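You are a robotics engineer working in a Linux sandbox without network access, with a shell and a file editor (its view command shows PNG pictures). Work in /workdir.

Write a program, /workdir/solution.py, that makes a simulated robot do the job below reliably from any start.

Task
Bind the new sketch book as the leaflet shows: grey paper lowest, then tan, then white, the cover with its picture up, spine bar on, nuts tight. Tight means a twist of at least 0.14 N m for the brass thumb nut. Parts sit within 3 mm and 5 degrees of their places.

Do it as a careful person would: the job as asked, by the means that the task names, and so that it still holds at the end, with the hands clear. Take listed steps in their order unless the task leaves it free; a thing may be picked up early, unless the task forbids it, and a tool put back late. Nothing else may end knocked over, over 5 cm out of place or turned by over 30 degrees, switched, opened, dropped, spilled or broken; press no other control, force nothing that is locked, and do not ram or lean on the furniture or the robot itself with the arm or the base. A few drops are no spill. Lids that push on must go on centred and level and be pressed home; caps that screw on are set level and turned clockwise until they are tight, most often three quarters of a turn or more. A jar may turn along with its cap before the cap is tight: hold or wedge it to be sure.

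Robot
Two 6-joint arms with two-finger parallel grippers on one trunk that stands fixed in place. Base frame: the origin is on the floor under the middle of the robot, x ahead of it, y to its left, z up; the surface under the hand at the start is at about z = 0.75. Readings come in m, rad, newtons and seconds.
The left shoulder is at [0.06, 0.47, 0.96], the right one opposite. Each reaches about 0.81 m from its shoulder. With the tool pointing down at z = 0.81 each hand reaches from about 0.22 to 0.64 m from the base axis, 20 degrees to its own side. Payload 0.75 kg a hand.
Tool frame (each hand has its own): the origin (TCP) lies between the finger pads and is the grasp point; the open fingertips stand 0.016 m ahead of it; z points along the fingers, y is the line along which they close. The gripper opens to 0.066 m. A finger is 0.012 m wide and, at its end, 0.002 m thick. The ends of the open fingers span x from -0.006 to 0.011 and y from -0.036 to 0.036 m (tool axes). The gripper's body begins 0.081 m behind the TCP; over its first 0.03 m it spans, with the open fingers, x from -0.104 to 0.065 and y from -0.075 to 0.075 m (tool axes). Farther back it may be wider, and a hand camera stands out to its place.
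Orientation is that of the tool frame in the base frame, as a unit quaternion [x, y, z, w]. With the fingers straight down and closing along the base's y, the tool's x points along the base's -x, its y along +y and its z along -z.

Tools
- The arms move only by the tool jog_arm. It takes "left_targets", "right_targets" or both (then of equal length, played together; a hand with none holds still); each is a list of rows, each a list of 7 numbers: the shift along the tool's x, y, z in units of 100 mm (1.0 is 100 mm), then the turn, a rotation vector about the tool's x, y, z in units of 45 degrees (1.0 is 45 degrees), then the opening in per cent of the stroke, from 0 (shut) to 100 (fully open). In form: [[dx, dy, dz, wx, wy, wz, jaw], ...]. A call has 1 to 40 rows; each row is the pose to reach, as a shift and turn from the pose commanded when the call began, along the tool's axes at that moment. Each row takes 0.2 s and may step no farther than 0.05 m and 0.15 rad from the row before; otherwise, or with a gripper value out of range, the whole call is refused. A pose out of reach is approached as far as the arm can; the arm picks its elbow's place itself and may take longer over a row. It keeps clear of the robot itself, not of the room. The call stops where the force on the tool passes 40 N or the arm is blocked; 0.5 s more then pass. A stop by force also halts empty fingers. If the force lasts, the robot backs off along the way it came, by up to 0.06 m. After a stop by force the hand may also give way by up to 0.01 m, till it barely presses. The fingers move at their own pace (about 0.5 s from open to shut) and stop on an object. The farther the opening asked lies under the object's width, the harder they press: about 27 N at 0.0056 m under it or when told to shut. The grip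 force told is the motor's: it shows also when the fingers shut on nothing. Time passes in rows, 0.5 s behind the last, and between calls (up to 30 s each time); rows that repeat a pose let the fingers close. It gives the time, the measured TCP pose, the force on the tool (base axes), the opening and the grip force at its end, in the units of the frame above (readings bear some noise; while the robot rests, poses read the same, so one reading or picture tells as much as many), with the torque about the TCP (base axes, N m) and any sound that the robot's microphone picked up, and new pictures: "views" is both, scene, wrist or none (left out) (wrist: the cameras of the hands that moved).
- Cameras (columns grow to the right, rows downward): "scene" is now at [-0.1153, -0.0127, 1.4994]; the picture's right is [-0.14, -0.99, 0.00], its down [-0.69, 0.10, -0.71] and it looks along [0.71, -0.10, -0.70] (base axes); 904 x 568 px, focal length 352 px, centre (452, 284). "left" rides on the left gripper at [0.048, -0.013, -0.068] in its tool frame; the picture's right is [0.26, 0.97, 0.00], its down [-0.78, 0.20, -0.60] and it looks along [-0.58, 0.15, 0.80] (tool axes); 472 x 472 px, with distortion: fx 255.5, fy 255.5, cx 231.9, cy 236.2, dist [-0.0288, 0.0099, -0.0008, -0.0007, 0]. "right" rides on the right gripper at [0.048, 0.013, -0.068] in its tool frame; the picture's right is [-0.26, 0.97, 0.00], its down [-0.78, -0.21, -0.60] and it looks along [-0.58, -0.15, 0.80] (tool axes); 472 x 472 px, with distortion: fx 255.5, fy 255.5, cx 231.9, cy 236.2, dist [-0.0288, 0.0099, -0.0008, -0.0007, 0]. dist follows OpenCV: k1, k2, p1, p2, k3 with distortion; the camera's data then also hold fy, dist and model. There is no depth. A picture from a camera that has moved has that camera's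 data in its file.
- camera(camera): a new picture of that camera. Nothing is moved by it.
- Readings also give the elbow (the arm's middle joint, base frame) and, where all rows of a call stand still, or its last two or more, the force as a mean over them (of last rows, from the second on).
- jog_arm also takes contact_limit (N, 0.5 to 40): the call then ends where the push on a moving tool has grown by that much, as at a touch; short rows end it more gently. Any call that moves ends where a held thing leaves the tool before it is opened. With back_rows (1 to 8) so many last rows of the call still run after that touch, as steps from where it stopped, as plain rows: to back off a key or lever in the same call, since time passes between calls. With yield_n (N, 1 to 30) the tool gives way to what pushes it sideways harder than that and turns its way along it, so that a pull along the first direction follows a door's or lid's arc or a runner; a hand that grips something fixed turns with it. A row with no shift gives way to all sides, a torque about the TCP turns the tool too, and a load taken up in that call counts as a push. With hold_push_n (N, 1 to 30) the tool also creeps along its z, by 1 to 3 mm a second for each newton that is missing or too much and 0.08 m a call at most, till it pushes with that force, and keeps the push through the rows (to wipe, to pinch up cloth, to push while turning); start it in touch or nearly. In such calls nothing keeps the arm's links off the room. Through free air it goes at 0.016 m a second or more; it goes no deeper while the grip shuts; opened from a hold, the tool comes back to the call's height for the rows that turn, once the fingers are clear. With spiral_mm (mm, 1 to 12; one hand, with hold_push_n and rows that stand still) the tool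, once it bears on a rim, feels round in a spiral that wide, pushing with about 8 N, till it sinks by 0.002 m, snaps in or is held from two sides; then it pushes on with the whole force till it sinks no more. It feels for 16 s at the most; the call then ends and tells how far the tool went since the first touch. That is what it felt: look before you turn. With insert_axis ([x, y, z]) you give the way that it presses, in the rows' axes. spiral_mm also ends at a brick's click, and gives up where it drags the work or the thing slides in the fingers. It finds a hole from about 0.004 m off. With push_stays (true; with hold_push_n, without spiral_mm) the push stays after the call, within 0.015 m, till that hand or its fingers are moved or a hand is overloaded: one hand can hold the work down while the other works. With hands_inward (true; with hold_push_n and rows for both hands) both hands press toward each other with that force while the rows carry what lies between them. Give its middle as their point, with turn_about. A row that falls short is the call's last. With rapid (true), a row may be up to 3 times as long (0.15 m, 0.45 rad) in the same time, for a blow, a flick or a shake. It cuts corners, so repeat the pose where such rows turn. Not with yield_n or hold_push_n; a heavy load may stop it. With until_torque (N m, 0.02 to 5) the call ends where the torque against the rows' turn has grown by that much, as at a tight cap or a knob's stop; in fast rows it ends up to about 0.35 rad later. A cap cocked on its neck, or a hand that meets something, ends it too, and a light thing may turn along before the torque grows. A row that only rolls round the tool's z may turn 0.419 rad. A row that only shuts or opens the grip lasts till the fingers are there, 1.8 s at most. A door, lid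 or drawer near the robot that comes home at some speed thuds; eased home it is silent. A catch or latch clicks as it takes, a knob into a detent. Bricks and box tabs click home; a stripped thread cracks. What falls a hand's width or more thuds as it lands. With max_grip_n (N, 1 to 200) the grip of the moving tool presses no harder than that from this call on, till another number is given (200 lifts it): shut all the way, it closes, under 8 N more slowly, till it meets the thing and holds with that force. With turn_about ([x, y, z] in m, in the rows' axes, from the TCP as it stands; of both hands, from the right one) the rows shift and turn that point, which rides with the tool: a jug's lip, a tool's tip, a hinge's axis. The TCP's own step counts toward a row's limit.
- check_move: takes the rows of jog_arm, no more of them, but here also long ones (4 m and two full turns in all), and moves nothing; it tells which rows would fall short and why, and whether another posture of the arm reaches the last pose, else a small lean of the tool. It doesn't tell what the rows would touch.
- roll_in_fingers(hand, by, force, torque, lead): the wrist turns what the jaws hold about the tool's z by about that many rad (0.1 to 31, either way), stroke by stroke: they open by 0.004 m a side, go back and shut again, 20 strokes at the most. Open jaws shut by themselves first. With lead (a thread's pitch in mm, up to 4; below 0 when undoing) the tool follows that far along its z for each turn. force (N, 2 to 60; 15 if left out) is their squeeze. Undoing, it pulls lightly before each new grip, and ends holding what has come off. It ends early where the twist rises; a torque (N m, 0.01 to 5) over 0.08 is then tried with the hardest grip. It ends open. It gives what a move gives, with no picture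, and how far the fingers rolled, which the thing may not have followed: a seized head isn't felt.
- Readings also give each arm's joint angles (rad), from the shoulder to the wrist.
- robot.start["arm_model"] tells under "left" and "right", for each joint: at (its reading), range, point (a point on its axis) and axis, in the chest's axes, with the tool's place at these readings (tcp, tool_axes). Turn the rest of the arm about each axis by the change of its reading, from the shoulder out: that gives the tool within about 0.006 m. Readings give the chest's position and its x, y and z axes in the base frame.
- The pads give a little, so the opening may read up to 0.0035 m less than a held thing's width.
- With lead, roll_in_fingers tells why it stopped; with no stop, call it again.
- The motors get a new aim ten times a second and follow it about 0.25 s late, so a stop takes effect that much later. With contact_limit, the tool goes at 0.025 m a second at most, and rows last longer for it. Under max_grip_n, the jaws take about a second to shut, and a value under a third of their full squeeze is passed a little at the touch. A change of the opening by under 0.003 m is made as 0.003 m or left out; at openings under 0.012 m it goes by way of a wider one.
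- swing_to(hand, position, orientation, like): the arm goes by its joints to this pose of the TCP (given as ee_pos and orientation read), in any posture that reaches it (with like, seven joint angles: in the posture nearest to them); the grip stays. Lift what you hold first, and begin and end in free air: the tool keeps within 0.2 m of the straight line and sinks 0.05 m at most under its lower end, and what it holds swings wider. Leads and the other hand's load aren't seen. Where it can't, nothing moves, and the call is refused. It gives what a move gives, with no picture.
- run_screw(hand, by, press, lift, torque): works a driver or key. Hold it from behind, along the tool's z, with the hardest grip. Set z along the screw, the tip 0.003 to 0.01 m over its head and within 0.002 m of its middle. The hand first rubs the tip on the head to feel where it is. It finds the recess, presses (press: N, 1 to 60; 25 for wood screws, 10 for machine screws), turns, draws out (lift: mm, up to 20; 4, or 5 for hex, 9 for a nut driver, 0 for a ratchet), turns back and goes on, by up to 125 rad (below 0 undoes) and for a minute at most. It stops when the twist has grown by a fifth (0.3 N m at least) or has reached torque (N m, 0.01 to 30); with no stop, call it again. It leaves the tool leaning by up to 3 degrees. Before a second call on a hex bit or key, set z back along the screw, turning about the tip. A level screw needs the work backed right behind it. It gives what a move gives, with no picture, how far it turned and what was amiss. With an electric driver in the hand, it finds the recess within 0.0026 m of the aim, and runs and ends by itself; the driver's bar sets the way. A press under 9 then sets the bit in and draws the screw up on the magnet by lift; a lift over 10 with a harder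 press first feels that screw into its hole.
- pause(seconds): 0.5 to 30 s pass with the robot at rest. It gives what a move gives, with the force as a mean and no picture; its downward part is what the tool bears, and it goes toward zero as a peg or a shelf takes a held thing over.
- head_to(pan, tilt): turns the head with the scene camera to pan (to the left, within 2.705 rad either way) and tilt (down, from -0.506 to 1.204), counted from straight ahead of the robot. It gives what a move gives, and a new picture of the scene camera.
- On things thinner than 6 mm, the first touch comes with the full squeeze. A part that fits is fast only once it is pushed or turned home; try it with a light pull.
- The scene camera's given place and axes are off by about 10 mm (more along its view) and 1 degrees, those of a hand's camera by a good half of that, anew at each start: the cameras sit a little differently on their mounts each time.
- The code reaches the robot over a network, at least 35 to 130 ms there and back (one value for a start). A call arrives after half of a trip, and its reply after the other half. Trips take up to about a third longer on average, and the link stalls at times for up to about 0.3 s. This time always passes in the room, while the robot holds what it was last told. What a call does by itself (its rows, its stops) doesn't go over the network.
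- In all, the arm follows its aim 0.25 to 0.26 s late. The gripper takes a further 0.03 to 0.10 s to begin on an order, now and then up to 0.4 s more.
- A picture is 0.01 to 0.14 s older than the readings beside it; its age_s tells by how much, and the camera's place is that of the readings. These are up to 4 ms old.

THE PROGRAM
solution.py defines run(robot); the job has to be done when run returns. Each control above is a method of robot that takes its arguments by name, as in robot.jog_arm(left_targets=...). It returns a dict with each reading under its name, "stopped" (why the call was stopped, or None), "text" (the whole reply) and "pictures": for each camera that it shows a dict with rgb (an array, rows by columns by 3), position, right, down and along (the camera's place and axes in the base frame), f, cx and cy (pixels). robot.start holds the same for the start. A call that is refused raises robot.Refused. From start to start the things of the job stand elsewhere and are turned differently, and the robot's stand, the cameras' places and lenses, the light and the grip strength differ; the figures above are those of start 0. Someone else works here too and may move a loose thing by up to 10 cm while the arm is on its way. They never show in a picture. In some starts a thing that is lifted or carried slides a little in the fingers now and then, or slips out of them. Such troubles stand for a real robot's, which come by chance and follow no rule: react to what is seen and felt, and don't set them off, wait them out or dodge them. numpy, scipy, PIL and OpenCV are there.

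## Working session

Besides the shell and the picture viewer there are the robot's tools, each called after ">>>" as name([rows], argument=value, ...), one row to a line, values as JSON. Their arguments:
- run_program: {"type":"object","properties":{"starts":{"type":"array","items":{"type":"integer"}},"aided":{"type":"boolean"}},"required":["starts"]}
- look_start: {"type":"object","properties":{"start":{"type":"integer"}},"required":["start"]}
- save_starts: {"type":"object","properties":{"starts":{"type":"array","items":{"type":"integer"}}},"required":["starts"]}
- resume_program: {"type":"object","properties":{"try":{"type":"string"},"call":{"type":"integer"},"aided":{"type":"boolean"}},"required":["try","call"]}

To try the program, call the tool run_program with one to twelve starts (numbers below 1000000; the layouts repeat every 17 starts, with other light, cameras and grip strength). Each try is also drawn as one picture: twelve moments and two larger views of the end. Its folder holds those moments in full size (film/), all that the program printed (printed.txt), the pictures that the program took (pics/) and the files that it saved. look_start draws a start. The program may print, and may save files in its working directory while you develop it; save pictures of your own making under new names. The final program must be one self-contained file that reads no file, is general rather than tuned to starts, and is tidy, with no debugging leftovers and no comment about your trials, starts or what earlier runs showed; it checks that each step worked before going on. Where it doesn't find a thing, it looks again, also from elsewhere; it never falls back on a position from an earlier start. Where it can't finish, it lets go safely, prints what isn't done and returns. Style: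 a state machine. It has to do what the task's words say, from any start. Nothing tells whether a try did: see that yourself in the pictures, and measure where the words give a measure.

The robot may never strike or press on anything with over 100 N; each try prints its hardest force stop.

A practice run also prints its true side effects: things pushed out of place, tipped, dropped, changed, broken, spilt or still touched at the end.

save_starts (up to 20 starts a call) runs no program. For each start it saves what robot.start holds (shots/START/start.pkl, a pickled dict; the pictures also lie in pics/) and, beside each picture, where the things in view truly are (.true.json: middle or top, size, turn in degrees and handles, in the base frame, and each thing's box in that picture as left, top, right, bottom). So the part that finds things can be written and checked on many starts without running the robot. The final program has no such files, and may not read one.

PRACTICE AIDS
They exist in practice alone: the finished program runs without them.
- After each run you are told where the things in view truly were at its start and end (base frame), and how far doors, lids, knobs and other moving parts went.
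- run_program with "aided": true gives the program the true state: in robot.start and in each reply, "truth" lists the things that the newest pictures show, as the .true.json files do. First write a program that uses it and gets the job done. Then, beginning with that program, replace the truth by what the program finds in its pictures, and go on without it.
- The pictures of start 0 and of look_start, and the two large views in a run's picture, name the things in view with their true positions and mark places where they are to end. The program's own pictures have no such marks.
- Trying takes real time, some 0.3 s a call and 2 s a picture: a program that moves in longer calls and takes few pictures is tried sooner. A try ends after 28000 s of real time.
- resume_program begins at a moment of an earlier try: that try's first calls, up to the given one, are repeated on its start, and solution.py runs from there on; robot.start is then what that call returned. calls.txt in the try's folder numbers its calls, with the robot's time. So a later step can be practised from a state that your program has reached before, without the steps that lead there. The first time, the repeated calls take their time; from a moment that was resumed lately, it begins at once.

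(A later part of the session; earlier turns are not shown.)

>>> resume_program(try="019_start2", call=184, aided=true)

```text
start 2: the program ran to its end; ended at 390 s after 100 calls; force stops 0; side effects: none; picture: runs/020_start2/film.png
truly, at the start (base frame, m): back cover with posts middle [0.525, 0.005, 0.804], turned -90.0 degrees; grey paper block middle [0.515, -0.245, 0.86], turned 165.0 degrees; tan paper block middle [0.515, -0.335, 0.86], turned 140.0 degrees; white paper block middle [0.515, -0.2, 0.86], turned 149.0 degrees; front cover with daisies middle [0.515, -0.288, 0.863], turned 90.0 degrees; spine bar middle [0.515, 0.18, 0.776], turned -90.0 degrees; brass thumb nut middle [0.56, 0.352, 0.756], turned 87.0 degrees; brass thumb nut middle [0.664, 0.227, 0.769], turned 48.0 degrees; brass thumb nut middle [0.408, 0.152, 0.769], turned 110.0 degrees; binding drawing board middle [0.615, -0.03, 0.773], turned -90.0 degrees; daisy card set middle [0.64, -0.707, 0.759], turned -93.0 degrees
truly, at the end (base frame, m): back cover with posts middle [0.533, -0.029, 0.804], turned -90.0 degrees; grey paper block middle [0.532, -0.027, 0.792], turned -91.0 degrees; tan paper block middle [0.532, -0.027, 0.797], turned -91.0 degrees; white paper block middle [0.532, -0.027, 0.802], turned -91.0 degrees; front cover with daisies middle [0.532, -0.029, 0.806], turned -91.0 degrees; spine bar middle [0.534, 0.052, 0.811], turned -89.0 degrees; brass thumb nut middle [0.56, 0.352, 0.756], turned 87.0 degrees; brass thumb nut middle [0.672, 0.224, 0.769], turned 48.0 degrees; brass thumb nut middle [0.486, 0.052, 0.824], turned -173.0 degrees; binding drawing board middle [0.622, -0.033, 0.773], turned -90.0 degrees; leaflet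 middle [0.779, -0.033, 0.895], turned -90.0 degrees; daisy card set middle [0.64, -0.707, 0.759], turned -93.0 degrees; red paint tin middle [0.74, -0.707, 0.76], turned -87.0 degrees
```

```bash
cd /workdir; grep -v '^    fit' runs/020_start2/log.txt | grep -v 'TEXT *$' | sed "s/('back ', //; s/('brass', //" | cut -c1-220
```

```text
[184 227s]    start tool [ 0.5 -0.8 10.1] j6 -0.01 lead [-1.  7. -4. -0. -3. -4.] w 19.0 33.2 F [-8.1, 7.3, 7.1] T [-0.11, -0.18, -0.05]
[185 229s]    TEXT left joints allow a turn about the tool's z of: [0.524, -5.411]
[185 229s]    rolled tool [ 0.8 -1.8 10.2] j6 2.48 lead [  1.  -0.  10.  -3. -12.   9.] w 19.0 33.0 F [-12.8, 13.0, 9.7] T [-0.11, -0.14, 0.01]
[188 235s]    back tool [ 1.1 -2.4 11.1] j6 -2.49 lead [  0. -30.  -3.   0.   2. -13.] w 27.9 0.1 F [-3.7, 3.5, -1.1] T [-0.06, -0.08, -0.01]
[189 235s]      truth [[0.525, 0.004, 0.804], -90.0, 0), [0.479, 0.085, 0.826], -29.0, 0)]
[189 235s]   nut on post [-0.  -0.5 -1.6] share 0.56 tool [-0.3 -1.7 -10.8 | 0.2 -0.1 -99.3] j6 -2.49
[193 239s]    settled tool [1.  0.9 5.8] j6 -2.48 lead [  0. -30.  -6.   0.   7.   0.] w 27.9 0.0 F [-3.7, 3.5, -0.8] T [-0.06, -0.1, 0.0]
[194 240s]    shut tool [-0.3  0.6  5.8] j6 -2.48 lead [  2. -30.  -6.   0.   3.   0.] w 19.7 12.8 F [-6.8, 6.1, -0.6] T [-0.2, -0.11, 0.0]
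[195 246s]    TEXT left joints allow a turn about the tool's z of: [0.524, -5.585]
[195 246s]    rolled tool [-2.3 -0.7  6.7] j6 2.51 lead [  5. -30.  -3.   3.  -4.   7.] w 19.0 9.2 F [2.1, -4.4, 0.4] T [0.14, 0.24, 0.05]
[197 251s]    back tool [ 1.3 -0.3  7.9] j6 -2.48 lead [  2. -30.   1.  -2.   3. -15.] w 27.9 0.1 F [5.7, -5.5, 1.3] T [0.17, 0.12, -0.04]
[198 251s]      truth [[0.526, 0.005, 0.804], -90.0, 0), [0.479, 0.086, 0.825], 61.0, 0)]
[198 251s]   nut on post [ 0.3 -0.4 -1.7] share 0.60 tool [-1.2 -0.2 -8.0 | 0.4 -0.3 -98.8] j6 -2.48
[202 255s]    settled tool [ 2.2 -0.6  7.7] j6 -2.48 lead [  0. -29.  -9.  -2.   5.   0.] w 27.9 0.0 F [-3.5, 4.0, -2.0] T [-0.05, -0.11, -0.03]
[203 256s]    shut tool [ 0.5 -1.9  7.6] j6 -2.48 lead [  2. -29.  -9.   3.   3.  -2.] w 19.7 13.1 F [-6.3, 3.4, 0.2] T [-0.04, -0.12, -0.01]
[204 262s]    TEXT left joints allow a turn about the tool's z of: [0.524, -5.585]
[204 262s]    rolled tool [ 1.  -2.9 11.2] j6 2.51 lead [  3. -30.   5.   2.  -9.  11.] w 19.0 11.1 F [1.6, -1.7, 1.4] T [0.15, 0.21, 0.1]
[206 266s]    back tool [ 1.8 -2.3 10.6] j6 -2.48 lead [  2. -30.   3.   0.  -6. -15.] w 28.2 0.0 F [-6.9, 6.1, -1.2] T [-0.05, -0.15, -0.05]
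[207 266s]      truth [[0.526, 0.003, 0.804], -90.0, 0), [0.479, 0.084, 0.825], 152.0, 0)]
[207 266s]   nut on post [ 0.  -1.  -3.7] share 0.66 tool [-1.7 -2.0 -10.4 | 1.0 -0.3 -98.9] j6 -2.48
[211 270s]    settled tool [0.7 0.4 3.4] j6 -2.48 lead [  0. -32.   0.   0.  -3.   0.] w 28.2 0.0 F [3.9, -3.9, 1.7] T [0.11, 0.11, 0.0]
[212 271s]    shut tool [-0.6 -0.5  3.4] j6 -2.48 lead [  2. -31.  -2.   2.  -3.   0.] w 19.7 12.4 F [1.9, -2.5, -0.1] T [0.06, -0.04, 0.0]
[213 276s]    TEXT left joints allow a turn about the tool's z of: [0.524, -5.585]
[213 276s]    rolled tool [-1.  -0.3  3.4] j6 2.51 lead [  3. -31.  -2.   0.  -5.   8.] w 19.0 10.1 F [1.2, -1.3, 0.1] T [0.0, -0.03, 0.04]
[215 281s]    back tool [ 0.  -1.1  2.8] j6 -2.49 lead [  2. -31.  -4.   2.   4. -10.] w 27.9 0.1 F [-0.2, -0.5, -1.6] T [0.01, -0.08, -0.02]
[216 281s]      truth [[0.533, -0.029, 0.804], -90.0, 0), [0.486, 0.052, 0.824], -173.0, 0)]
[216 281s]   nut on post [-0.2 -0.2 -6.6] share 0.06 tool [-0.0 -1.1 -2.8 | 1.0 -0.1 -99.3] j6 -2.49
[220 285s]    settled tool [-0.2  0.7  3.2] j6 -2.48 lead [  0. -29.  -9.   0.   4.   0.] w 27.9 0.1 F [6.9, -5.9, -0.7] T [0.14, 0.1, 0.01]
[221 286s]    shut tool [-0.3  0.8  2.7] j6 -2.48 lead [  0. -29. -11.   0.   6.   0.] w 17.0 0.1 F [3.7, -3.0, 0.1] T [0.13, 0.06, 0.02]
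[222 290s]    TEXT left joints allow a turn about the tool's z of: [0.524, -5.585]
[222 290s]    rolled tool [0.  0.5 4.4] j6 2.51 lead [  0. -27.  -9.   0.   4.   8.] w 17.0 0.1 F [-1.9, 2.4, -1.8] T [-0.12, -0.07, 0.04]
[224 294s]    back tool [ 1.7 -0.5  8.5] j6 -2.49 lead [  0. -27.   5.  -2.  -5. -14.] w 27.9 0.1 F [-4.9, 5.6, -1.1] T [-0.03, -0.02, 0.02]
[225 294s]      truth [[0.533, -0.029, 0.804], -90.0, 0), [0.486, 0.052, 0.824], -173.0, 0)]
[225 294s]   nut on post [  0.6  -0.1 -19.3] share 0.22 tool [-1.7 -0.5 -8.5 | 1.4 -0.2 -99.5] j6 -2.49
[229 298s]    settled tool [0.  1.  4.8] j6 -2.49 lead [  0. -29.  -3.   0.  -2.   0.] w 27.9 0.0 F [2.0, -2.3, -0.4] T [0.08, 0.06, -0.01]
[230 299s]    shut tool [0.  1.  4.8] j6 -2.49 lead [  0. -29.  -3.   0.  -2.   0.] w 17.0 0.0 F [3.7, -2.2, -0.6] T [0.06, 0.01, 0.01]
[231 303s]    TEXT left joints allow a turn about the tool's z of: [0.524, -5.585]
[231 303s]    rolled tool [1.2 0.5 4.9] j6 2.50 lead [  0. -29.  -3.  -2.   4.   8.] w 17.0 0.0 F [1.4, -1.3, -0.3] T [-0.03, 0.0, 0.03]
[233 308s]    back tool [0.6 0.5 4.9] j6 -2.49 lead [  0. -29.  -3.   0.   2. -12.] w 27.9 0.1 F [0.2, 0.5, -0.4] T [-0.07, -0.08, -0.04]
[234 308s]      truth [[0.533, -0.029, 0.804], -90.0, 0), [0.486, 0.052, 0.824], -173.0, 0)]
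[234 308s]   nut on post [ 0.2  0.1 -5.9] share 0.08 tool [-0.6 0.5 -4.9 | 1.7 -0.2 -99.3] j6 -2.49
[235 309s]    shut tool [0.7 0.4 3.4] j6 -2.49 lead [  0. -29.  -8.   0.   9.  -5.] w 17.0 0.0 F [7.6, -5.5, 0.2] T [0.15, 0.14, -0.01]
[236 313s]    TEXT left joints allow a turn about the tool's z of: [0.524, -5.411]
[236 313s]    rolled tool [0.7 0.9 5.4] j6 2.49 lead [  0. -29.  -1.  -2.  -2.  12.] w 17.0 0.0 F [-2.7, 2.6, -0.8] T [0.04, 0.02, -0.01]
[238 318s]    back tool [0.5 0.6 6. ] j6 -2.48 lead [  0. -27.  -3.   0.   0. -14.] w 27.9 0.1 F [0.3, 0.3, -0.9] T [0.01, -0.02, -0.04]
[239 318s]      truth [[0.533, -0.029, 0.804], -90.0, 0), [0.486, 0.052, 0.824], -173.0, 0)]
[239 318s]   nut on post [  0.8  -0.1 -19. ] share 0.22 tool [-0.5 0.6 -6.0 | 1.7 -0.2 -98.8] j6 -2.48
[240 320s]    shut tool [0.3 0.7 4.8] j6 -2.48 lead [  0. -27.  -7.   0.   4.  -6.] w 17.0 0.1 F [6.2, -6.2, 0.4] T [0.14, 0.11, 0.01]
[241 324s]    TEXT left joints allow a turn about the tool's z of: [0.524, -5.585]
[241 324s]    rolled tool [1.7 0.  6.9] j6 2.50 lead [  0. -27.   0.  -2.   2.   6.] w 17.0 0.0 F [2.1, -1.6, 0.0] T [0.05, 0.09, -0.02]
[243 329s]    back tool [0.6 0.5 6.6] j6 -2.48 lead [  0. -27.  -1.   0.  -2. -17.] w 27.9 0.1 F [-1.1, 0.4, 0.3] T [0.14, 0.1, -0.02]
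[244 329s]      truth [[0.533, -0.029, 0.804], -90.0, 0), [0.486, 0.052, 0.824], -173.0, 0)]
[244 329s]   nut on post [  0.8  -0.1 -19. ] share 0.22 tool [-0.6 0.5 -6.6 | 1.7 -0.2 -98.9] j6 -2.48
[248 332s]    settled tool [1.1 0.6 6.9] j6 -2.48 lead [  0. -29.  -4.   0.   0.   0.] w 27.9 0.1 F [-2.1, 1.7, 0.2] T [0.07, 0.03, 0.0]
[249 334s]    shut tool [1.1 0.6 6.9] j6 -2.48 lead [  0. -29.  -4.   0.   0.   0.] w 17.0 0.1 F [-2.1, 1.6, -0.8] T [0.07, -0.02, 0.03]
[250 338s]    TEXT left joints allow a turn about the tool's z of: [0.524, -5.585]
[250 338s]    rolled tool [1.5 0.2 7.5] j6 2.51 lead [  0. -29.  -2.   0.   0.  10.] w 17.0 0.0 F [-4.5, 3.9, -2.0] T [-0.07, -0.08, -0.01]
[252 343s]    back tool [0.8 0.3 6.9] j6 -2.48 lead [  0. -29.  -4.   2.   0. -13.] w 27.9 0.1 F [-0.8, 0.8, -0.2] T [0.03, -0.04, 0.02]
[253 343s]      truth [[0.533, -0.029, 0.804], -90.0, 0), [0.486, 0.052, 0.824], -173.0, 0)]
[253 343s]   nut on post [ 0.2  0.1 -5. ] share 0.06 tool [-0.8 0.3 -6.9 | 1.8 -0.2 -99.2] j6 -2.48
[257 346s]    settled tool [-0.9  2.4  4.1] j6 -2.48 lead [  0. -27.  -9.   0.   3.   0.] w 27.9 0.0 F [0.3, -0.3, -1.0] T [0.14, 0.04, 0.0]
[258 347s]    shut tool [-1.2  2.1  4.1] j6 -2.48 lead [  0. -27.  -9.   2.   3.   0.] w 17.0 0.1 F [3.0, -3.0, 0.6] T [0.16, 0.11, -0.02]
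[259 351s]    TEXT left joints allow a turn about the tool's z of: [0.524, -5.585]
[259 351s]    rolled tool [0.6 1.1 7.4] j6 2.52 lead [  0. -27.   2.   0.  -2.   5.] w 17.0 0.1 F [-0.7, 0.4, 0.1] T [0.02, -0.07, 0.05]
[261 356s]    back tool [0.7 1.4 7.6] j6 -2.49 lead [  0. -27.   3.  -2.  -4. -13.] w 27.9 0.1 F [-6.3, 5.6, -0.8] T [-0.16, -0.1, 0.01]
[262 356s]      truth [[0.533, -0.029, 0.804], -90.0, 0), [0.486, 0.052, 0.824], -173.0, 0)]
[262 356s]   nut on post [  0.3  -0.3 -18.9] share 0.14 tool [-0.7 1.4 -7.6 | 1.8 -0.5 -99.3] j6 -2.49
[266 359s]    settled tool [ 2.3 -2.1  9.2] j6 -2.48 lead [  0. -29.  -2.   0.   2.   0.] w 27.9 0.1 F [-0.8, 0.9, -0.6] T [0.05, 0.01, 0.0]
[267 361s]    shut tool [ 2.6 -1.8  9.2] j6 -2.48 lead [  0. -29.  -2.  -2.   2.   0.] w 17.0 0.0 F [-6.8, 5.5, -1.2] T [-0.17, -0.11, 0.0]
[268 365s]    TEXT left joints allow a turn about the tool's z of: [0.524, -5.585]
[268 365s]    rolled tool [ 2.2 -2.   8.7] j6 2.51 lead [  1. -29.  -4.  -3.   4.   8.] w 17.0 0.1 F [6.6, -5.8, 0.0] T [0.19, 0.14, -0.03]
[270 369s]    back tool [ 1.6 -1.9  9.8] j6 -2.48 lead [  0. -27.  -4.   2.   0. -19.] w 27.9 0.0 F [-2.6, 1.9, -0.6] T [-0.05, 0.02, 0.02]
[271 369s]      truth [[0.533, -0.029, 0.804], -90.0, 0), [0.486, 0.052, 0.824], -173.0, 0)]
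[271 369s]   nut on post [  0.2  -0.4 -18.7] share 0.14 tool [-1.6 -1.9 -9.8 | 2.5 -0.2 -98.8] j6 -2.48
[275 373s]    settled tool [ 0.1 -1.3  6.4] j6 -2.48 lead [  0. -29.  -5.  -2.   1.   0.] w 27.9 0.0 F [-0.6, 0.0, -0.8] T [0.04, -0.02, -0.04]
[276 374s]    shut tool [ 0.1 -1.3  6.4] j6 -2.48 lead [  0. -29.  -5.  -2.   1.   0.] w 17.0 0.1 F [-0.1, 1.8, -0.7] T [0.08, 0.06, -0.04]
[277 378s]    TEXT left joints allow a turn about the tool's z of: [0.524, -5.585]
[277 378s]    rolled tool [ 0.1 -1.9  6.4] j6 2.52 lead [  0. -29.  -5.   0.   3.   6.] w 17.0 0.0 F [-5.8, 4.6, -0.5] T [-0.04, -0.06, 0.01]
[279 384s]    back tool [-0.2 -1.1  5.2] j6 -2.48 lead [  0. -29.  -9.  -2.   5. -17.] w 27.9 0.1 F [4.5, -4.4, -1.3] T [0.05, -0.02, -0.03]
[280 384s]      truth [[0.533, -0.029, 0.804], -90.0, 0), [0.486, 0.052, 0.824], -173.0, 0)]
[280 384s]   nut on post [  0.2  -0.3 -19. ] share 0.23 tool [0.2 -1.1 -5.2 | 2.9 -0.0 -99.0] j6 -2.48
[281 385s]    shut tool [-0.2 -1.6  6.4] j6 -2.50 lead [  0. -27.  -9.   0.   5.  -3.] w 17.0 0.0 F [2.9, -2.8, -1.0] T [0.11, 0.07, -0.03]
[282 389s]    TEXT left joints allow a turn about the tool's z of: [0.524, -5.411]
[282 389s]    rolled tool [ 0.3 -2.1  7.6] j6 2.49 lead [  0. -27.  -5.   0.   3.   9.] w 17.0 0.1 F [2.7, -2.1, -0.7] T [0.01, 0.03, 0.03]
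[284 390s]      truth [[0.533, -0.029, 0.804], -90.0, 0), [0.486, 0.052, 0.824], -173.0, 0)]
[284 390s]   nut on post [  0.5  -0.7 -10.2] share 0.10 tool [-0.0 -1.0 -10.7 | 3.4 2.6 -173.4] j6 2.50
[284 390s]    open tool [ 0.  -1.  10.7] j6 2.50 lead [  0. -27.  -3.  -3.   3.   0.] w 27.9 0.0 F [-0.3, 0.1, 0.0] T [-0.07, -0.04, 0.03]
```

```bash
cd /workdir; ls; ls src dev runs | head -150; wc -l src/*
```

```text
dev
pics
runs
shots
solution.py
src
start0
v
dev:
arm.py
base.py
crop.py
draw.py
e1.py
e2.py
e3.py
e4.py
e5.py
e6.py
e7.py
e8.py
e9.py
embed.py
fing.pkl
fing.py
kin.py
lib.py
lint.py
mk.sh
mont.py
mv.py
n1.py
n10.py
n11.py
n12.py
n2.py
n3.py
n4.py
n5.py
n6.py
n7.py
n8.py
n9.py
pk.py
reg.py
res1.pkl
res2.pkl
res3.pkl
show.py
st.py
t0.py
t1.py
t2.py
t3.py
t4.py
t5.py
t6.py
t7.py
t8.py
vis0.py
x1.py
x2.py
z_debug.py

runs:
002_start14
003_start0
004_start0
004_start3
005_start10
005_start11
005_start3
006_start3
007_start3
008_start3
009_start3
010_start5
011_start0
011_start3
012_start0
012_start2
012_start3
012_start6
013_start2
013_start3
013_start6
014_start3
015_start3
016_start0
016_start14
016_start2
016_start4
016_start6
016_start9
017_start2
018_start2
019_start2
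020_start2
reg

src:
a_geo.py
c_vision.py
d_model.py
e_hand.py
f_search.py
g_job.py
   92 src/a_geo.py
  286 src/c_vision.py
  115 src/d_model.py
  333 src/e_hand.py
   97 src/f_search.py
  371 src/g_job.py
 1294 total
```

```bash
cd /workdir; cat src/a_geo.py src/d_model.py
```

```text
import functools
import itertools
import math
from dataclasses import dataclass, field

import cv2
import numpy as np
from scipy.spatial import ConvexHull
from scipy.spatial.transform import Rotation

# ---------------------------------------------------------------- geometry
# Poses are 4 x 4 matrices. A twist is [shift, rotation vector].

X, Y, Z = np.eye(3)
DEG = math.pi / 180
inv = np.linalg.inv
norm = np.linalg.norm


def pose(p=(0, 0, 0), R=np.eye(3)):
    T = np.eye(4)
    T[:3, :3], T[:3, 3] = R, p
    return T


def rot(v):
    return Rotation.from_rotvec(np.array(v, float)).as_matrix()


def rotvec(R):
    return Rotation.from_matrix(R[:3, :3]).as_rotvec()


def turned(axis, degrees):
    return pose(R=rot(np.asarray(axis) * degrees * DEG))


def shifted(x=0.0, y=0.0, z=0.0):
    return pose((x, y, z))


def from_twist(v):
    return pose(v[:3], rot(v[3:]))


def to_twist(T):
    return np.r_[T[:3, 3], rotvec(T)]


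def apply(T, points):
    return np.asarray(points) @ T[:3, :3].T + T[:3, 3]


def unit(v):
    return v / (norm(v, axis=-1, keepdims=True) + 1e-12)


def upright(R):
    """The rotation nearest to a matrix."""
    U, _, V = np.linalg.svd(R)
    return U @ V


def heading(T):
    """Degrees by which a pose is turned about the vertical."""
    return math.atan2(T[1, 0], T[0, 0]) / DEG


def lean(T):
    """Degrees between a pose's z and the vertical."""
    return math.acos(np.clip(T[2, 2], -1, 1)) / DEG


def level(T, z=None):
    """A pose without its lean."""
    return shifted(T[0, 3], T[1, 3], T[2, 3] if z is None else z) @ turned(Z, heading(T))


def spread(shift, degrees):
    """Standard deviations of a twist, as the columns of a matrix."""
    sigma = np.r_[np.ones(3) * shift, np.ones(3) * degrees * DEG]
    return np.diag(sigma)[:, sigma > 0]


def adjoint(T):
    """Carries a twist from the frame T into the frame that T is given in."""
    A = np.zeros((6, 6))
    A[:3, :3] = A[3:, 3:] = T[:3, :3]
    A[:3, 3:] = np.cross(T[:3, 3], T[:3, :3].T).T
    return A


# ------------------------------------------------------------------ the kit
# The board's frame: origin on the board's top under the middle of the jig,
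# x away from the robot, y towards the posts, z up.

WOOD, BEECH, WALNUT = (165, 148, 112), (160, 122, 88), (120, 82, 65)
DARK, BRASS, RUBBER = (50, 50, 56), (150, 115, 30), (45, 45, 45)

TABLE_Z, BACK_Z, WALL_Z, TIP_Z = -0.012, 0.027, 0.0315, 0.060
POST_X, POST_Y, POST_R, HOLE_R = (-0.047, 0.0, 0.047), 0.081, 0.0024, 0.0033
RACK_X, RACK_Z, SLOTS_Y = -0.010, 0.005, (-0.205, -0.250, -0.2935, -0.340)

BOARD = [
    block((-0.170, 0.350), (-0.385, 0.315), (TABLE_Z, 0), WOOD),
    block((-0.0762, 0.0762), (-0.0494, 0.1033), (0, 0.024), BEECH),
    block((-0.0763, 0.0763), (0.0955, 0.1037), (0.024, WALL_Z), BEECH),
    *(block((s * 0.0685, s * 0.0763), (-0.048, 0.1037), (0.024, WALL_Z), BEECH) for s in (-1, 1)),
    *(block((x - 0.005, x + 0.005), (0.150, 0.200), (0, 0.010), BEECH) for x in (-0.034, 0.014)),
]
TABLE = block((-0.20, 0.60), (-1.2, 0.6), (-0.04, TABLE_Z), (155, 162, 165))
LEAFLET = Solid(shifted(0.155, -0.035) @ turned(Y, 23.5) @ shifted(0.001, 0, 0.145), (0.002, 0.42, 0.29), (195, 195, 198))
SURROUNDINGS = [
    TABLE, LEAFLET,
    *(block((x - 0.0067, x + 0.0067), (-0.3535, -0.1915), (0, 0.031), WALNUT) for x in (-0.0335, 0.0135)),
    # the jig's inner faces lie in shadow
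    block((-0.0684, 0.0684), (0.0952, 0.0954), (0.024, WALL_Z), DARK),
    *(block((s * 0.0682, s * 0.0684), (-0.048, 0.0954), (0.024, WALL_Z), DARK) for s in (-1, 1)),
    block((-0.0684, 0.0684), (-0.048, 0.0954), (0.024, 0.0242), DARK),
]
BACK_COVER = block((-0.0675, 0.0675), (-0.095, 0.095), (0.024, BACK_Z), DARK)


def posts(low, high, places=POST_X):
    return [Solid(shifted(x, POST_Y, (low + high) / 2), (2 * POST_R, 2 * POST_R, high - low), BRASS, True)
            for x in places]


@dataclass
class Part:
    """A flat part with three holes. Its frame: origin under the middle hole, z up, x along the holes."""
    name: str
    size: tuple
    colour: tuple
    hole_y: float              # of the holes, from the part's middle

    @property
    def solid(self):
        holes = tuple((x, self.hole_y, HOLE_R) for x in POST_X)
        return Solid(shifted(0, -self.hole_y, self.size[2] / 2), self.size, self.colour, holes=holes)

    def in_rack(self, slot_y):
        above_foot = self.size[1] / 2 - self.hole_y
        return shifted(RACK_X, slot_y - self.size[2] / 2, RACK_Z + above_foot) @ turned(X, -90)


GREY = Part("grey paper", (0.131, 0.186, 0.005), (130, 132, 140), 0.079)
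TAN = Part("tan paper", (0.131, 0.186, 0.005), (170, 138, 88), 0.079)
WHITE = Part("white paper", (0.131, 0.186, 0.005), (195, 195, 193), 0.079)
COVER = Part("front cover", (0.135, 0.190, 0.003), DARK, 0.081)
BAR = Part("spine bar", (0.135, 0.024, 0.008), WALNUT, 0.0)
PICTURE = block((-0.0357, 0.0357), (-0.1435, -0.0434), (0.003, 0.0034), (190, 200, 210))    # in the cover's frame
PLATES = (GREY, TAN, WHITE, COVER)
PARTS = (*PLATES, BAR)

# The nut's frame: origin in its middle, z towards its closed top.
NUT = [Solid(shifted(z=0.0021), (0.0198, 0.0198, 0.0076), BRASS, True, ((0, 0, 0.0094),)),
       Solid(shifted(z=-0.00385), (0.0128, 0.0128, 0.0043), BRASS, True, ((0, 0, 0.0028),))]
NUT_RESTS = {0: 0.006, 40: 0.009, 85: 0.010, 180: 0.006}    # how a nut can lie: its lean -> height of its middle


class Finger:
    """One finger in the tool's frame, as a convex solid with three edges that show well."""
    CORNERS = np.array([[0.0092, 0, 0.016], [-0.0006, 0, 0.016], [-0.0189, 0.0049, -0.035],
                        [0.0092, 0.002, 0.016], [0.0149, 0.0139, -0.012], [0.0200, 0.0246, -0.037],
                        [0.0200, 0.0051, -0.037], [-0.0189, 0.0246, -0.035]])
    round, colour = False, RUBBER

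    def __init__(self, corners):
        self.corners = corners

    @classmethod
    def pair(cls, width):
        return [cls((cls.CORNERS + [0, width / 2, 0]) * [1, side, 1]) for side in (-1, 1)]

    def at(self, T):
        return Finger(apply(T, self.corners))

    def hit(self, rays):
        planes = ConvexHull(self.corners).equations
        towards = rays @ planes[:, :3].T + 1e-12
        reach = -planes[:, 3] / towards
        depth = np.where(towards < 0, reach, 0).max(1)
        depth[depth > np.where(towards > 0, reach, np.inf).min(1)] = np.inf
        return depth, np.zeros_like(rays)

    def outline(self, eye, step=0.0005):
        points, ways = [], []
        for a, b in self.corners[[[0, 1], [1, 2], [3, 4]]]:
            s = np.arange(2 * step, norm(b - a) - 2 * step, step)
            points.append(a + s[:, None] * unit(b - a))
            ways.append(np.tile(unit(b - a) * step, (len(s), 1)))
        return np.vstack(points), np.vstack(ways), np.zeros(sum(map(len, points)), bool)


@functools.cache
def hand_skin(width):
    """Points on the outside of the fingers, the camera, the gripper's body and the wrist, in the tool's frame."""
    share = np.linspace(0, 1, 12)[:, None]
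    points = [a + share * (b - a) for finger in Finger.pair(width) for a, b in itertools.combinations(finger.corners, 2)]
    for x, y, z in (((-0.03, 0.03), width / 2 + 0.035, (-0.081, -0.037)), ((0.03, 0.065), 0.035, (-0.081, -0.055)),
                    ((-0.104, 0.065), 0.075, (-0.111, -0.081)), ((-0.04, 0.04), 0.04, (-0.24, -0.111))):
        axes = [np.linspace(low, high, 2 + int((high - low) / 0.012)) for low, high in (x, (-y, y), z)]
        points.append(np.stack(np.meshgrid(*axes), -1).reshape(-1, 3))
    return np.vstack(points)
```

```bash
cd /workdir; cat src/e_hand.py
```

```text
# ------------------------------------------------------------------ the arms

UPPER_ARM, FOREARM, WRIST = np.array([0.05955, 0, 0.3]), 0.3, 0.1998
LOW = np.array([-3.0, -1.78, 0.06, -3.0, -1.80, -3.0])
HIGH = np.array([3.0, 1.20, 3.05, 3.0, 2.15, 3.0])
ADAPTATION = np.array([0.3, 0.5, 0.5, 0.2, 0.2, 0.2])
REACH = 0.588      # from the shoulder to the wrist, short of the stretched arm
STROKE = 0.066
DOWN = turned(Y, 180)
WRIST_DOWN = np.array([0, 0, 1.5, 0, 1.5, 0])            # the posture for work from above
WRIST_UP = np.array([0.8, 0, 2.5, 1.0, -0.6, -0.6])      # the right arm's posture with a plate


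class Trouble(Exception):
    """A step didn't work."""


def forward(q):
    """The tool's pose from the shoulder."""
    upper = rot(Z * q[0]) @ rot(Y * q[1])
    fore = upper @ rot(Y * q[2])
    R = fore @ rot(Z * q[3]) @ rot(Y * q[4]) @ rot(Z * q[5])
    return pose(upper @ UPPER_ARM + fore[:, 2] * FOREARM + R[:, 2] * WRIST, R)


def backward(T, near):
    """The joint angles for a pose from the shoulder, elbow up, or None."""
    w = T[:3, 3] - T[:3, 2] * WRIST
    upper, kink = norm(UPPER_ARM), math.atan2(UPPER_ARM[0], UPPER_ARM[2])
    cosine = (w @ w - upper ** 2 - FOREARM ** 2) / (2 * upper * FOREARM)
    if abs(cosine) > 0.995:
        return None
    bend = math.acos(cosine)
    waist = math.atan2(w[1], w[0])
    lift = (math.atan2(norm(w[:2]), w[2]) - kink
            - math.atan2(FOREARM * math.sin(bend), upper + FOREARM * cosine))
    M = (rot(Z * waist) @ rot(Y * (lift + bend + kink))).T @ T[:3, :3]
    both = [np.array([waist, lift, bend + kink, math.atan2(s * M[1, 2], s * M[0, 2]),
                      s * math.acos(np.clip(M[2, 2], -1, 1)), math.atan2(s * M[2, 1], -s * M[2, 0])])
            for s in (1, -1)]
    return min(both, key=lambda q: np.abs(q - near)[:5].sum())


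def loads(q):
    """Lever arms of the arm's weight at the shoulder, the elbow and the wrist."""
    wrist = forward(q)[:2, 2] @ [math.cos(q[0]), math.sin(q[0])]
    elbow = 0.3 * math.sin(q[1] + q[2]) + 0.06 * wrist
    return np.array([0.474 * math.sin(q[1] + 0.196) + elbow, elbow, wrist])


def dead_band(q):
    """By how much a resting joint's command exceeds its reading: the middle and half the width."""
    shoulder, elbow, _ = loads(q)
    return (np.array([0, -0.037 * shoulder - 0.003, -0.017 * elbow, 0, 0, 0]),
            np.array([0.0025, 0.005 + 0.024 * abs(shoulder), 0.003 + 0.008 * abs(elbow), 0.002, 0.003, 0.003]))


def between(A, B, step, turn):
    """Poses along the straight way from A to B, without A."""
    twist = to_twist(inv(A) @ B)
    n = max(1, math.ceil(max(norm(twist[:3]) / step, norm(twist[3:]) / turn)))
    return [A @ from_twist(twist * k / n) for k in range(1, n + 1)]


class Link:
    """The robot with its newest readings."""

    def __init__(self, robot):
        self.robot, self.now = robot, dict(robot.start)

    def call(self, name, **arguments):
        try:
            reply = getattr(self.robot, name)(**arguments)
        except self.robot.Refused as refusal:
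            raise Trouble(f"{name} was refused: {refusal}")
        self.now.update(reply)
        return reply

    def view(self, camera):
        return View(self.call("camera", camera=camera)["pictures"][camera])


class Hand:
    """One arm. It is moved in the board's frame and learns its own errors from its camera.

    The errors are a Kalman filter's state: the joints' offsets, their sag, the
    board's place and the camera's seat.
    """
    JOINTS, SAG, BOARD, SEAT = slice(0, 6), slice(6, 9), slice(9, 15), slice(15, 21)

    def __init__(self, link, side):
        self.link, self.side = link, side
        s = 1 if side == "left" else -1
        self.signs = np.array([-s, 1, 1, -s, 1, -s])
        self.shoulder = shifted(0.06, 0.47 * s, 0.96)
        along, right = np.array([-0.5764, 0.153 * s, 0.8027]), np.array([0.2562 * s, 0.9666, 0])
        self.seat = pose((0.0476, -0.0127 * s, -0.068), upright(np.c_[right, np.cross(along, right), along]))
        self.board = np.eye(4)
        self.errors = np.zeros(21)
        self.doubt = np.diag(np.r_[np.array([0.5, 0.7, 0.7, 1.2, 1.2, 3.5, 0.5, 0.5, 0.3]) * DEG,
                                   0.015, 0.015, 0.003, np.array([0.15, 0.15, 1.2]) * DEG,
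                                   0.004, 0.004, 0.006, np.full(3, 0.35 * DEG)] ** 2)
        self.forget_command()
        self.jaw = min(100.0, self.width / STROKE * 100)

    # ---- where it is

    @property
    def angles(self):
        return np.array(self.link.now[self.side + "_joint angles"])[[0, 1, 3, 4, 5, 6]] * self.signs

    @property
    def width(self):
        return self.link.now[self.side + "_grip_width"]

    def bent(self, q, errors):
        return errors[self.JOINTS] + np.insert(errors[self.SAG] * loads(q), [0, 2, 3], 0)

    def root(self, errors):
        return inv(self.board @ from_twist(errors[self.BOARD])) @ self.shoulder

    def tool_at(self, q, errors):
        return self.root(errors) @ forward(q + self.bent(q, errors))

    @property
    def tool(self):
        return self.tool_at(self.angles, self.errors)

    @property
    def mount(self):
        return self.seat @ from_twist(self.errors[self.SEAT])

    @property
    def camera(self):
        return self.tool @ self.mount

    def solve(self, T, near=WRIST_DOWN, roll=None):
        """The readings at which the tool truly has the pose T (but for its roll, if given), or None."""
        q = backward(inv(self.root(self.errors)) @ T, near)
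        if q is None:
            return None
        q = q - self.bent(q, self.errors)
        q[5] = (q[5] + math.pi) % (2 * math.pi) - math.pi if roll is None else roll
        return q if (q > LOW).all() and (q < HIGH).all() else None

    def stretch(self, T):
        """How far the wrist is from the shoulder with the tool at T."""
        return norm(T[:3, 3] - T[:3, 2] * WRIST - self.root(self.errors)[:3, 3])

    def within_reach(self, T):
        """The pose T, leaning back towards the shoulder as far as the arm needs."""
        axis = unit(np.cross(T[:3, 3] - self.root(self.errors)[:3, 3], Z))
        leaning = (pose(T[:3, 3], rot(axis * degrees * DEG) @ T[:3, :3]) for degrees in range(45))
        return next((U for U in leaning if self.stretch(U) < REACH), T)

    def outwards(self, place):
        """The heading from the shoulder to a place, in degrees."""
        x, y = place[:2] - self.root(self.errors)[:2, 3]
        return math.atan2(y, x) / DEG

    def fits(self, T, obstacles, width, room=0.0015):
        """Whether the arm reaches T from above and the hand has room there."""
        if self.stretch(T) > REACH or self.solve(T) is None:
            return False
        points = apply(T, hand_skin(width))
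        return all(solid.distance(points).min() > room for solid in obstacles)

    # ---- what it sees

    def look(self):
        view = self.link.view(self.side)
        view.pose = self.camera
        for finger in placed(inv(self.mount), Finger.pair(self.width)):
            corners = finger.corners[:, :2] / np.maximum(finger.corners[:, 2:], 0.004) * view.focal + view.centre
            tip = corners[:2].mean(0)
            outline = np.vstack([corners, tip + 4 * (corners[[2, 5]] - tip)])
            cv2.fillConvexPoly(view.mask, cv2.convexHull(outline.astype(np.int32)), 1)
        view.mask = cv2.dilate(view.mask, np.ones((9, 9), np.uint8))
        return view

    def _slopes(self, predict):
        T = predict(self.errors)
        return T, np.array([to_twist(inv(T) @ predict(self.errors + 1e-5 * e)) / 1e-5 for e in np.eye(21)]).T

    def _learn(self, view, model, others, predict, samples, least):
        """Locates a model whose pose in the camera's frame depends on the errors, and updates these."""
        guess, J = self._slopes(predict)
        noise = spread(0.0003, 0.05) ** 2
        fit = locate(view, model, others, guess, np.linalg.cholesky(2 * J @ self.doubt @ J.T + 5 * noise), samples)
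        if fit.share < least or fit.count < 40:
            return None
        before, information = self.errors.copy(), fit.information @ inv(np.eye(6) + noise @ fit.information)
        for _ in range(2):
            T, J = self._slopes(predict)
            doubt = inv(inv(self.doubt) + J.T @ information @ J)
            miss = to_twist(inv(T) @ fit.place) + J @ (self.errors - before)
            self.errors = before + doubt @ J.T @ information @ miss
        self.doubt = doubt
        return fit

    def learn_seat(self, view, scenery):
        """Finds the camera's seat from the fingers' edges."""
        mask, view.mask = view.mask, np.zeros_like(view.mask)
        fit = self._learn(view, Finger.pair(self.width), placed(inv(view.pose), scenery),
                          lambda errors: inv(self.seat @ from_twist(errors[self.SEAT])), 3000, 0.6)
        view.mask = mask
        return fit is not None

    def learn_place(self, view, model, scenery, samples=600):
        """Finds the hand's true pose from a picture of things whose place on the board is known."""
        q, camera = self.angles, view.pose
        fit = self._learn(view, placed(inv(camera), model), placed(inv(camera), scenery), lambda errors: inv(
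            self.tool_at(q, errors) @ self.seat @ from_twist(errors[self.SEAT])) @ camera, samples, 0.4)
        if fit:
            view.pose = camera @ inv(fit.place)
        return fit is not None

    # ---- how it moves

    def play(self, commands, **options):
        """Sends joint commands as rows. Returns why the move was stopped, or None."""
        path = [self.command]
        for q in commands:
            for n in itertools.count(1):
                leg = np.linspace(path[-1], q, n + 1)
                steps = np.array([to_twist(inv(forward(a)) @ forward(b)) for a, b in zip(leg, leg[1:])])
                if max(norm(steps[:, :3], axis=1).max() / 0.045, norm(steps[:, 3:], axis=1).max() / 0.135,
                       np.abs(leg[1] - leg[0]).max() / 0.2) <= 1:
                    break
            path += list(leg[1:])
        for first in range(1, len(path), 40):
            chunk, back = path[first:first + 40], inv(forward(self.command))
            rows = [[*map(float, to_twist(back @ forward(q)) * np.repeat([10, 4 / math.pi], 3)), float(self.jaw)]
                    for q in chunk]
            stopped = self.link.call("jog_arm", **{self.side + "_targets": rows}, **options)["stopped"]
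            self.doubt[self.JOINTS, self.JOINTS] += np.diag(np.minimum(np.abs(chunk[-1] - self.command), 0.1) * 0.02) ** 2
            self.command = chunk[-1]
            if stopped:
                self.forget_command()
                return stopped
        return None

    def forget_command(self):
        """Reckons the robot's command anew from the readings, after the robot has changed it by itself."""
        self.command = self.angles + dead_band(self.angles)[0]
        self.long_moves = 0
        self.slack = np.zeros((2, 6))      # what each joint needs beyond its dead band, going down and going up

    def drive(self, path, **options):
        """Goes through joint angles, with each command set beyond the joint's friction."""
        travel = np.ptp([self.angles, *path], axis=0)
        self.slack *= np.exp(-travel / 0.3)
        commands, last, lead, way = [], self.angles, self.command - self.angles, np.zeros(6, int)
        for q in path:
            moves = np.abs(q - last) > 0.0014
            way = np.where(moves, np.sign(q - last), way).astype(int)
            middle, half = dead_band(q)
            lead = np.where(way == 0, lead, middle + way * half + np.where(way > 0, *self.slack[::-1]))
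            last = np.where(moves, q, last)
            commands.append(last + lead)
        stopped = self.play(commands, **options)
        if stopped:
            return stopped
        short = (last - self.angles) * (way != 0)
        if np.abs(short).max() > 0.1:
            self.forget_command()
        elif travel.max() > 0.15:
            self.long_moves += 1
            drift = short * max(0.15, 1 / (self.long_moves + 0.3))
            self.command, short = self.command - drift, short - drift
        self.slack = np.clip(self.slack + short * np.where([way < 0, way > 0], ADAPTATION, 0.2), -0.015, 0.015)
        return None

    def plan(self, poses, step):
        path, here = [self.angles], self.tool
        for goal in poses:
            for T in between(here, goal, step, step * 3.3):
                path.append(self.solve(T, path[-1]))
                if path[-1] is None:
                    raise Trouble(f"the {self.side} hand can't reach {np.round(T[:3, 3], 3)}")
            here = goal
        return path[1:]

    def swing(self, T):
        """Moves the tool straight to T, while the last joint takes the way that its range leaves."""
        here, path, end = self.tool, [self.angles], self.solve(T)
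        if end is None:
            raise Trouble(f"the {self.side} hand can't reach {np.round(T[:3, 3], 3)}")
        bend = unit(np.cross(here[:3, 2], T[:3, 2])) * math.acos(np.clip(here[:3, 2] @ T[:3, 2], -1, 1))
        way = T[:3, 3] - here[:3, 3]
        n = math.ceil(max(norm(way) / 0.035, (norm(bend) + abs(end[5] - path[0][5])) / 0.12, 1))
        for s in np.arange(1, n + 1) / n:
            U = pose(here[:3, 3] + s * way, rot(s * bend) @ here[:3, :3])
            q = self.solve(U, WRIST_DOWN, (1 - s) * path[0][5] + s * end[5])
            path += [] if q is None else [q]
        self.go(path[1:])

    def go(self, path, **options):
        stopped = self.drive(path, **options)
        if stopped:
            raise Trouble(f"the {self.side} arm was stopped: {stopped}")

    def move(self, *poses, step=0.035, opening=None, **options):
        """Moves the tool along straight lines through poses."""
        if opening is not None:
            self.jaw = min(100.0, opening / STROKE * 100)
        self.go(self.plan(poses, step), **options)

    def settle(self, T, within=0.001, tries=3):
        """Corrects the pose until the tool is at T."""
        for _ in range(tries):
            miss = to_twist(inv(self.tool) @ T)
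            if norm(miss[:3]) < within and norm(miss[3:]) < 8 * within:
                return
            self.move(T, step=0.01)

    def rest(self):
        """Takes the strain off the joints, so that they don't creep on."""
        self.play([self.angles + dead_band(self.angles)[0]])

    def roll(self, angle, step=0.4, **options):
        """Turns the last joint alone. Returns why that was stopped, or None."""
        n = math.ceil(abs(angle) / step)
        rows = [[0, 0, 0, 0, 0, float(angle * k / n * 4 / math.pi), float(self.jaw)] for k in range(1, n + 1)]
        stopped = self.link.call("jog_arm", **{self.side + "_targets": rows}, **options)["stopped"]
        self.command = np.r_[self.command[:5], self.angles[5] if stopped else self.command[5] + angle]
        return stopped

    def grip(self, opening, rows=3, **options):
        self.jaw = min(100.0, opening / STROKE * 100)
        self.play([self.command] * rows, **options)
```

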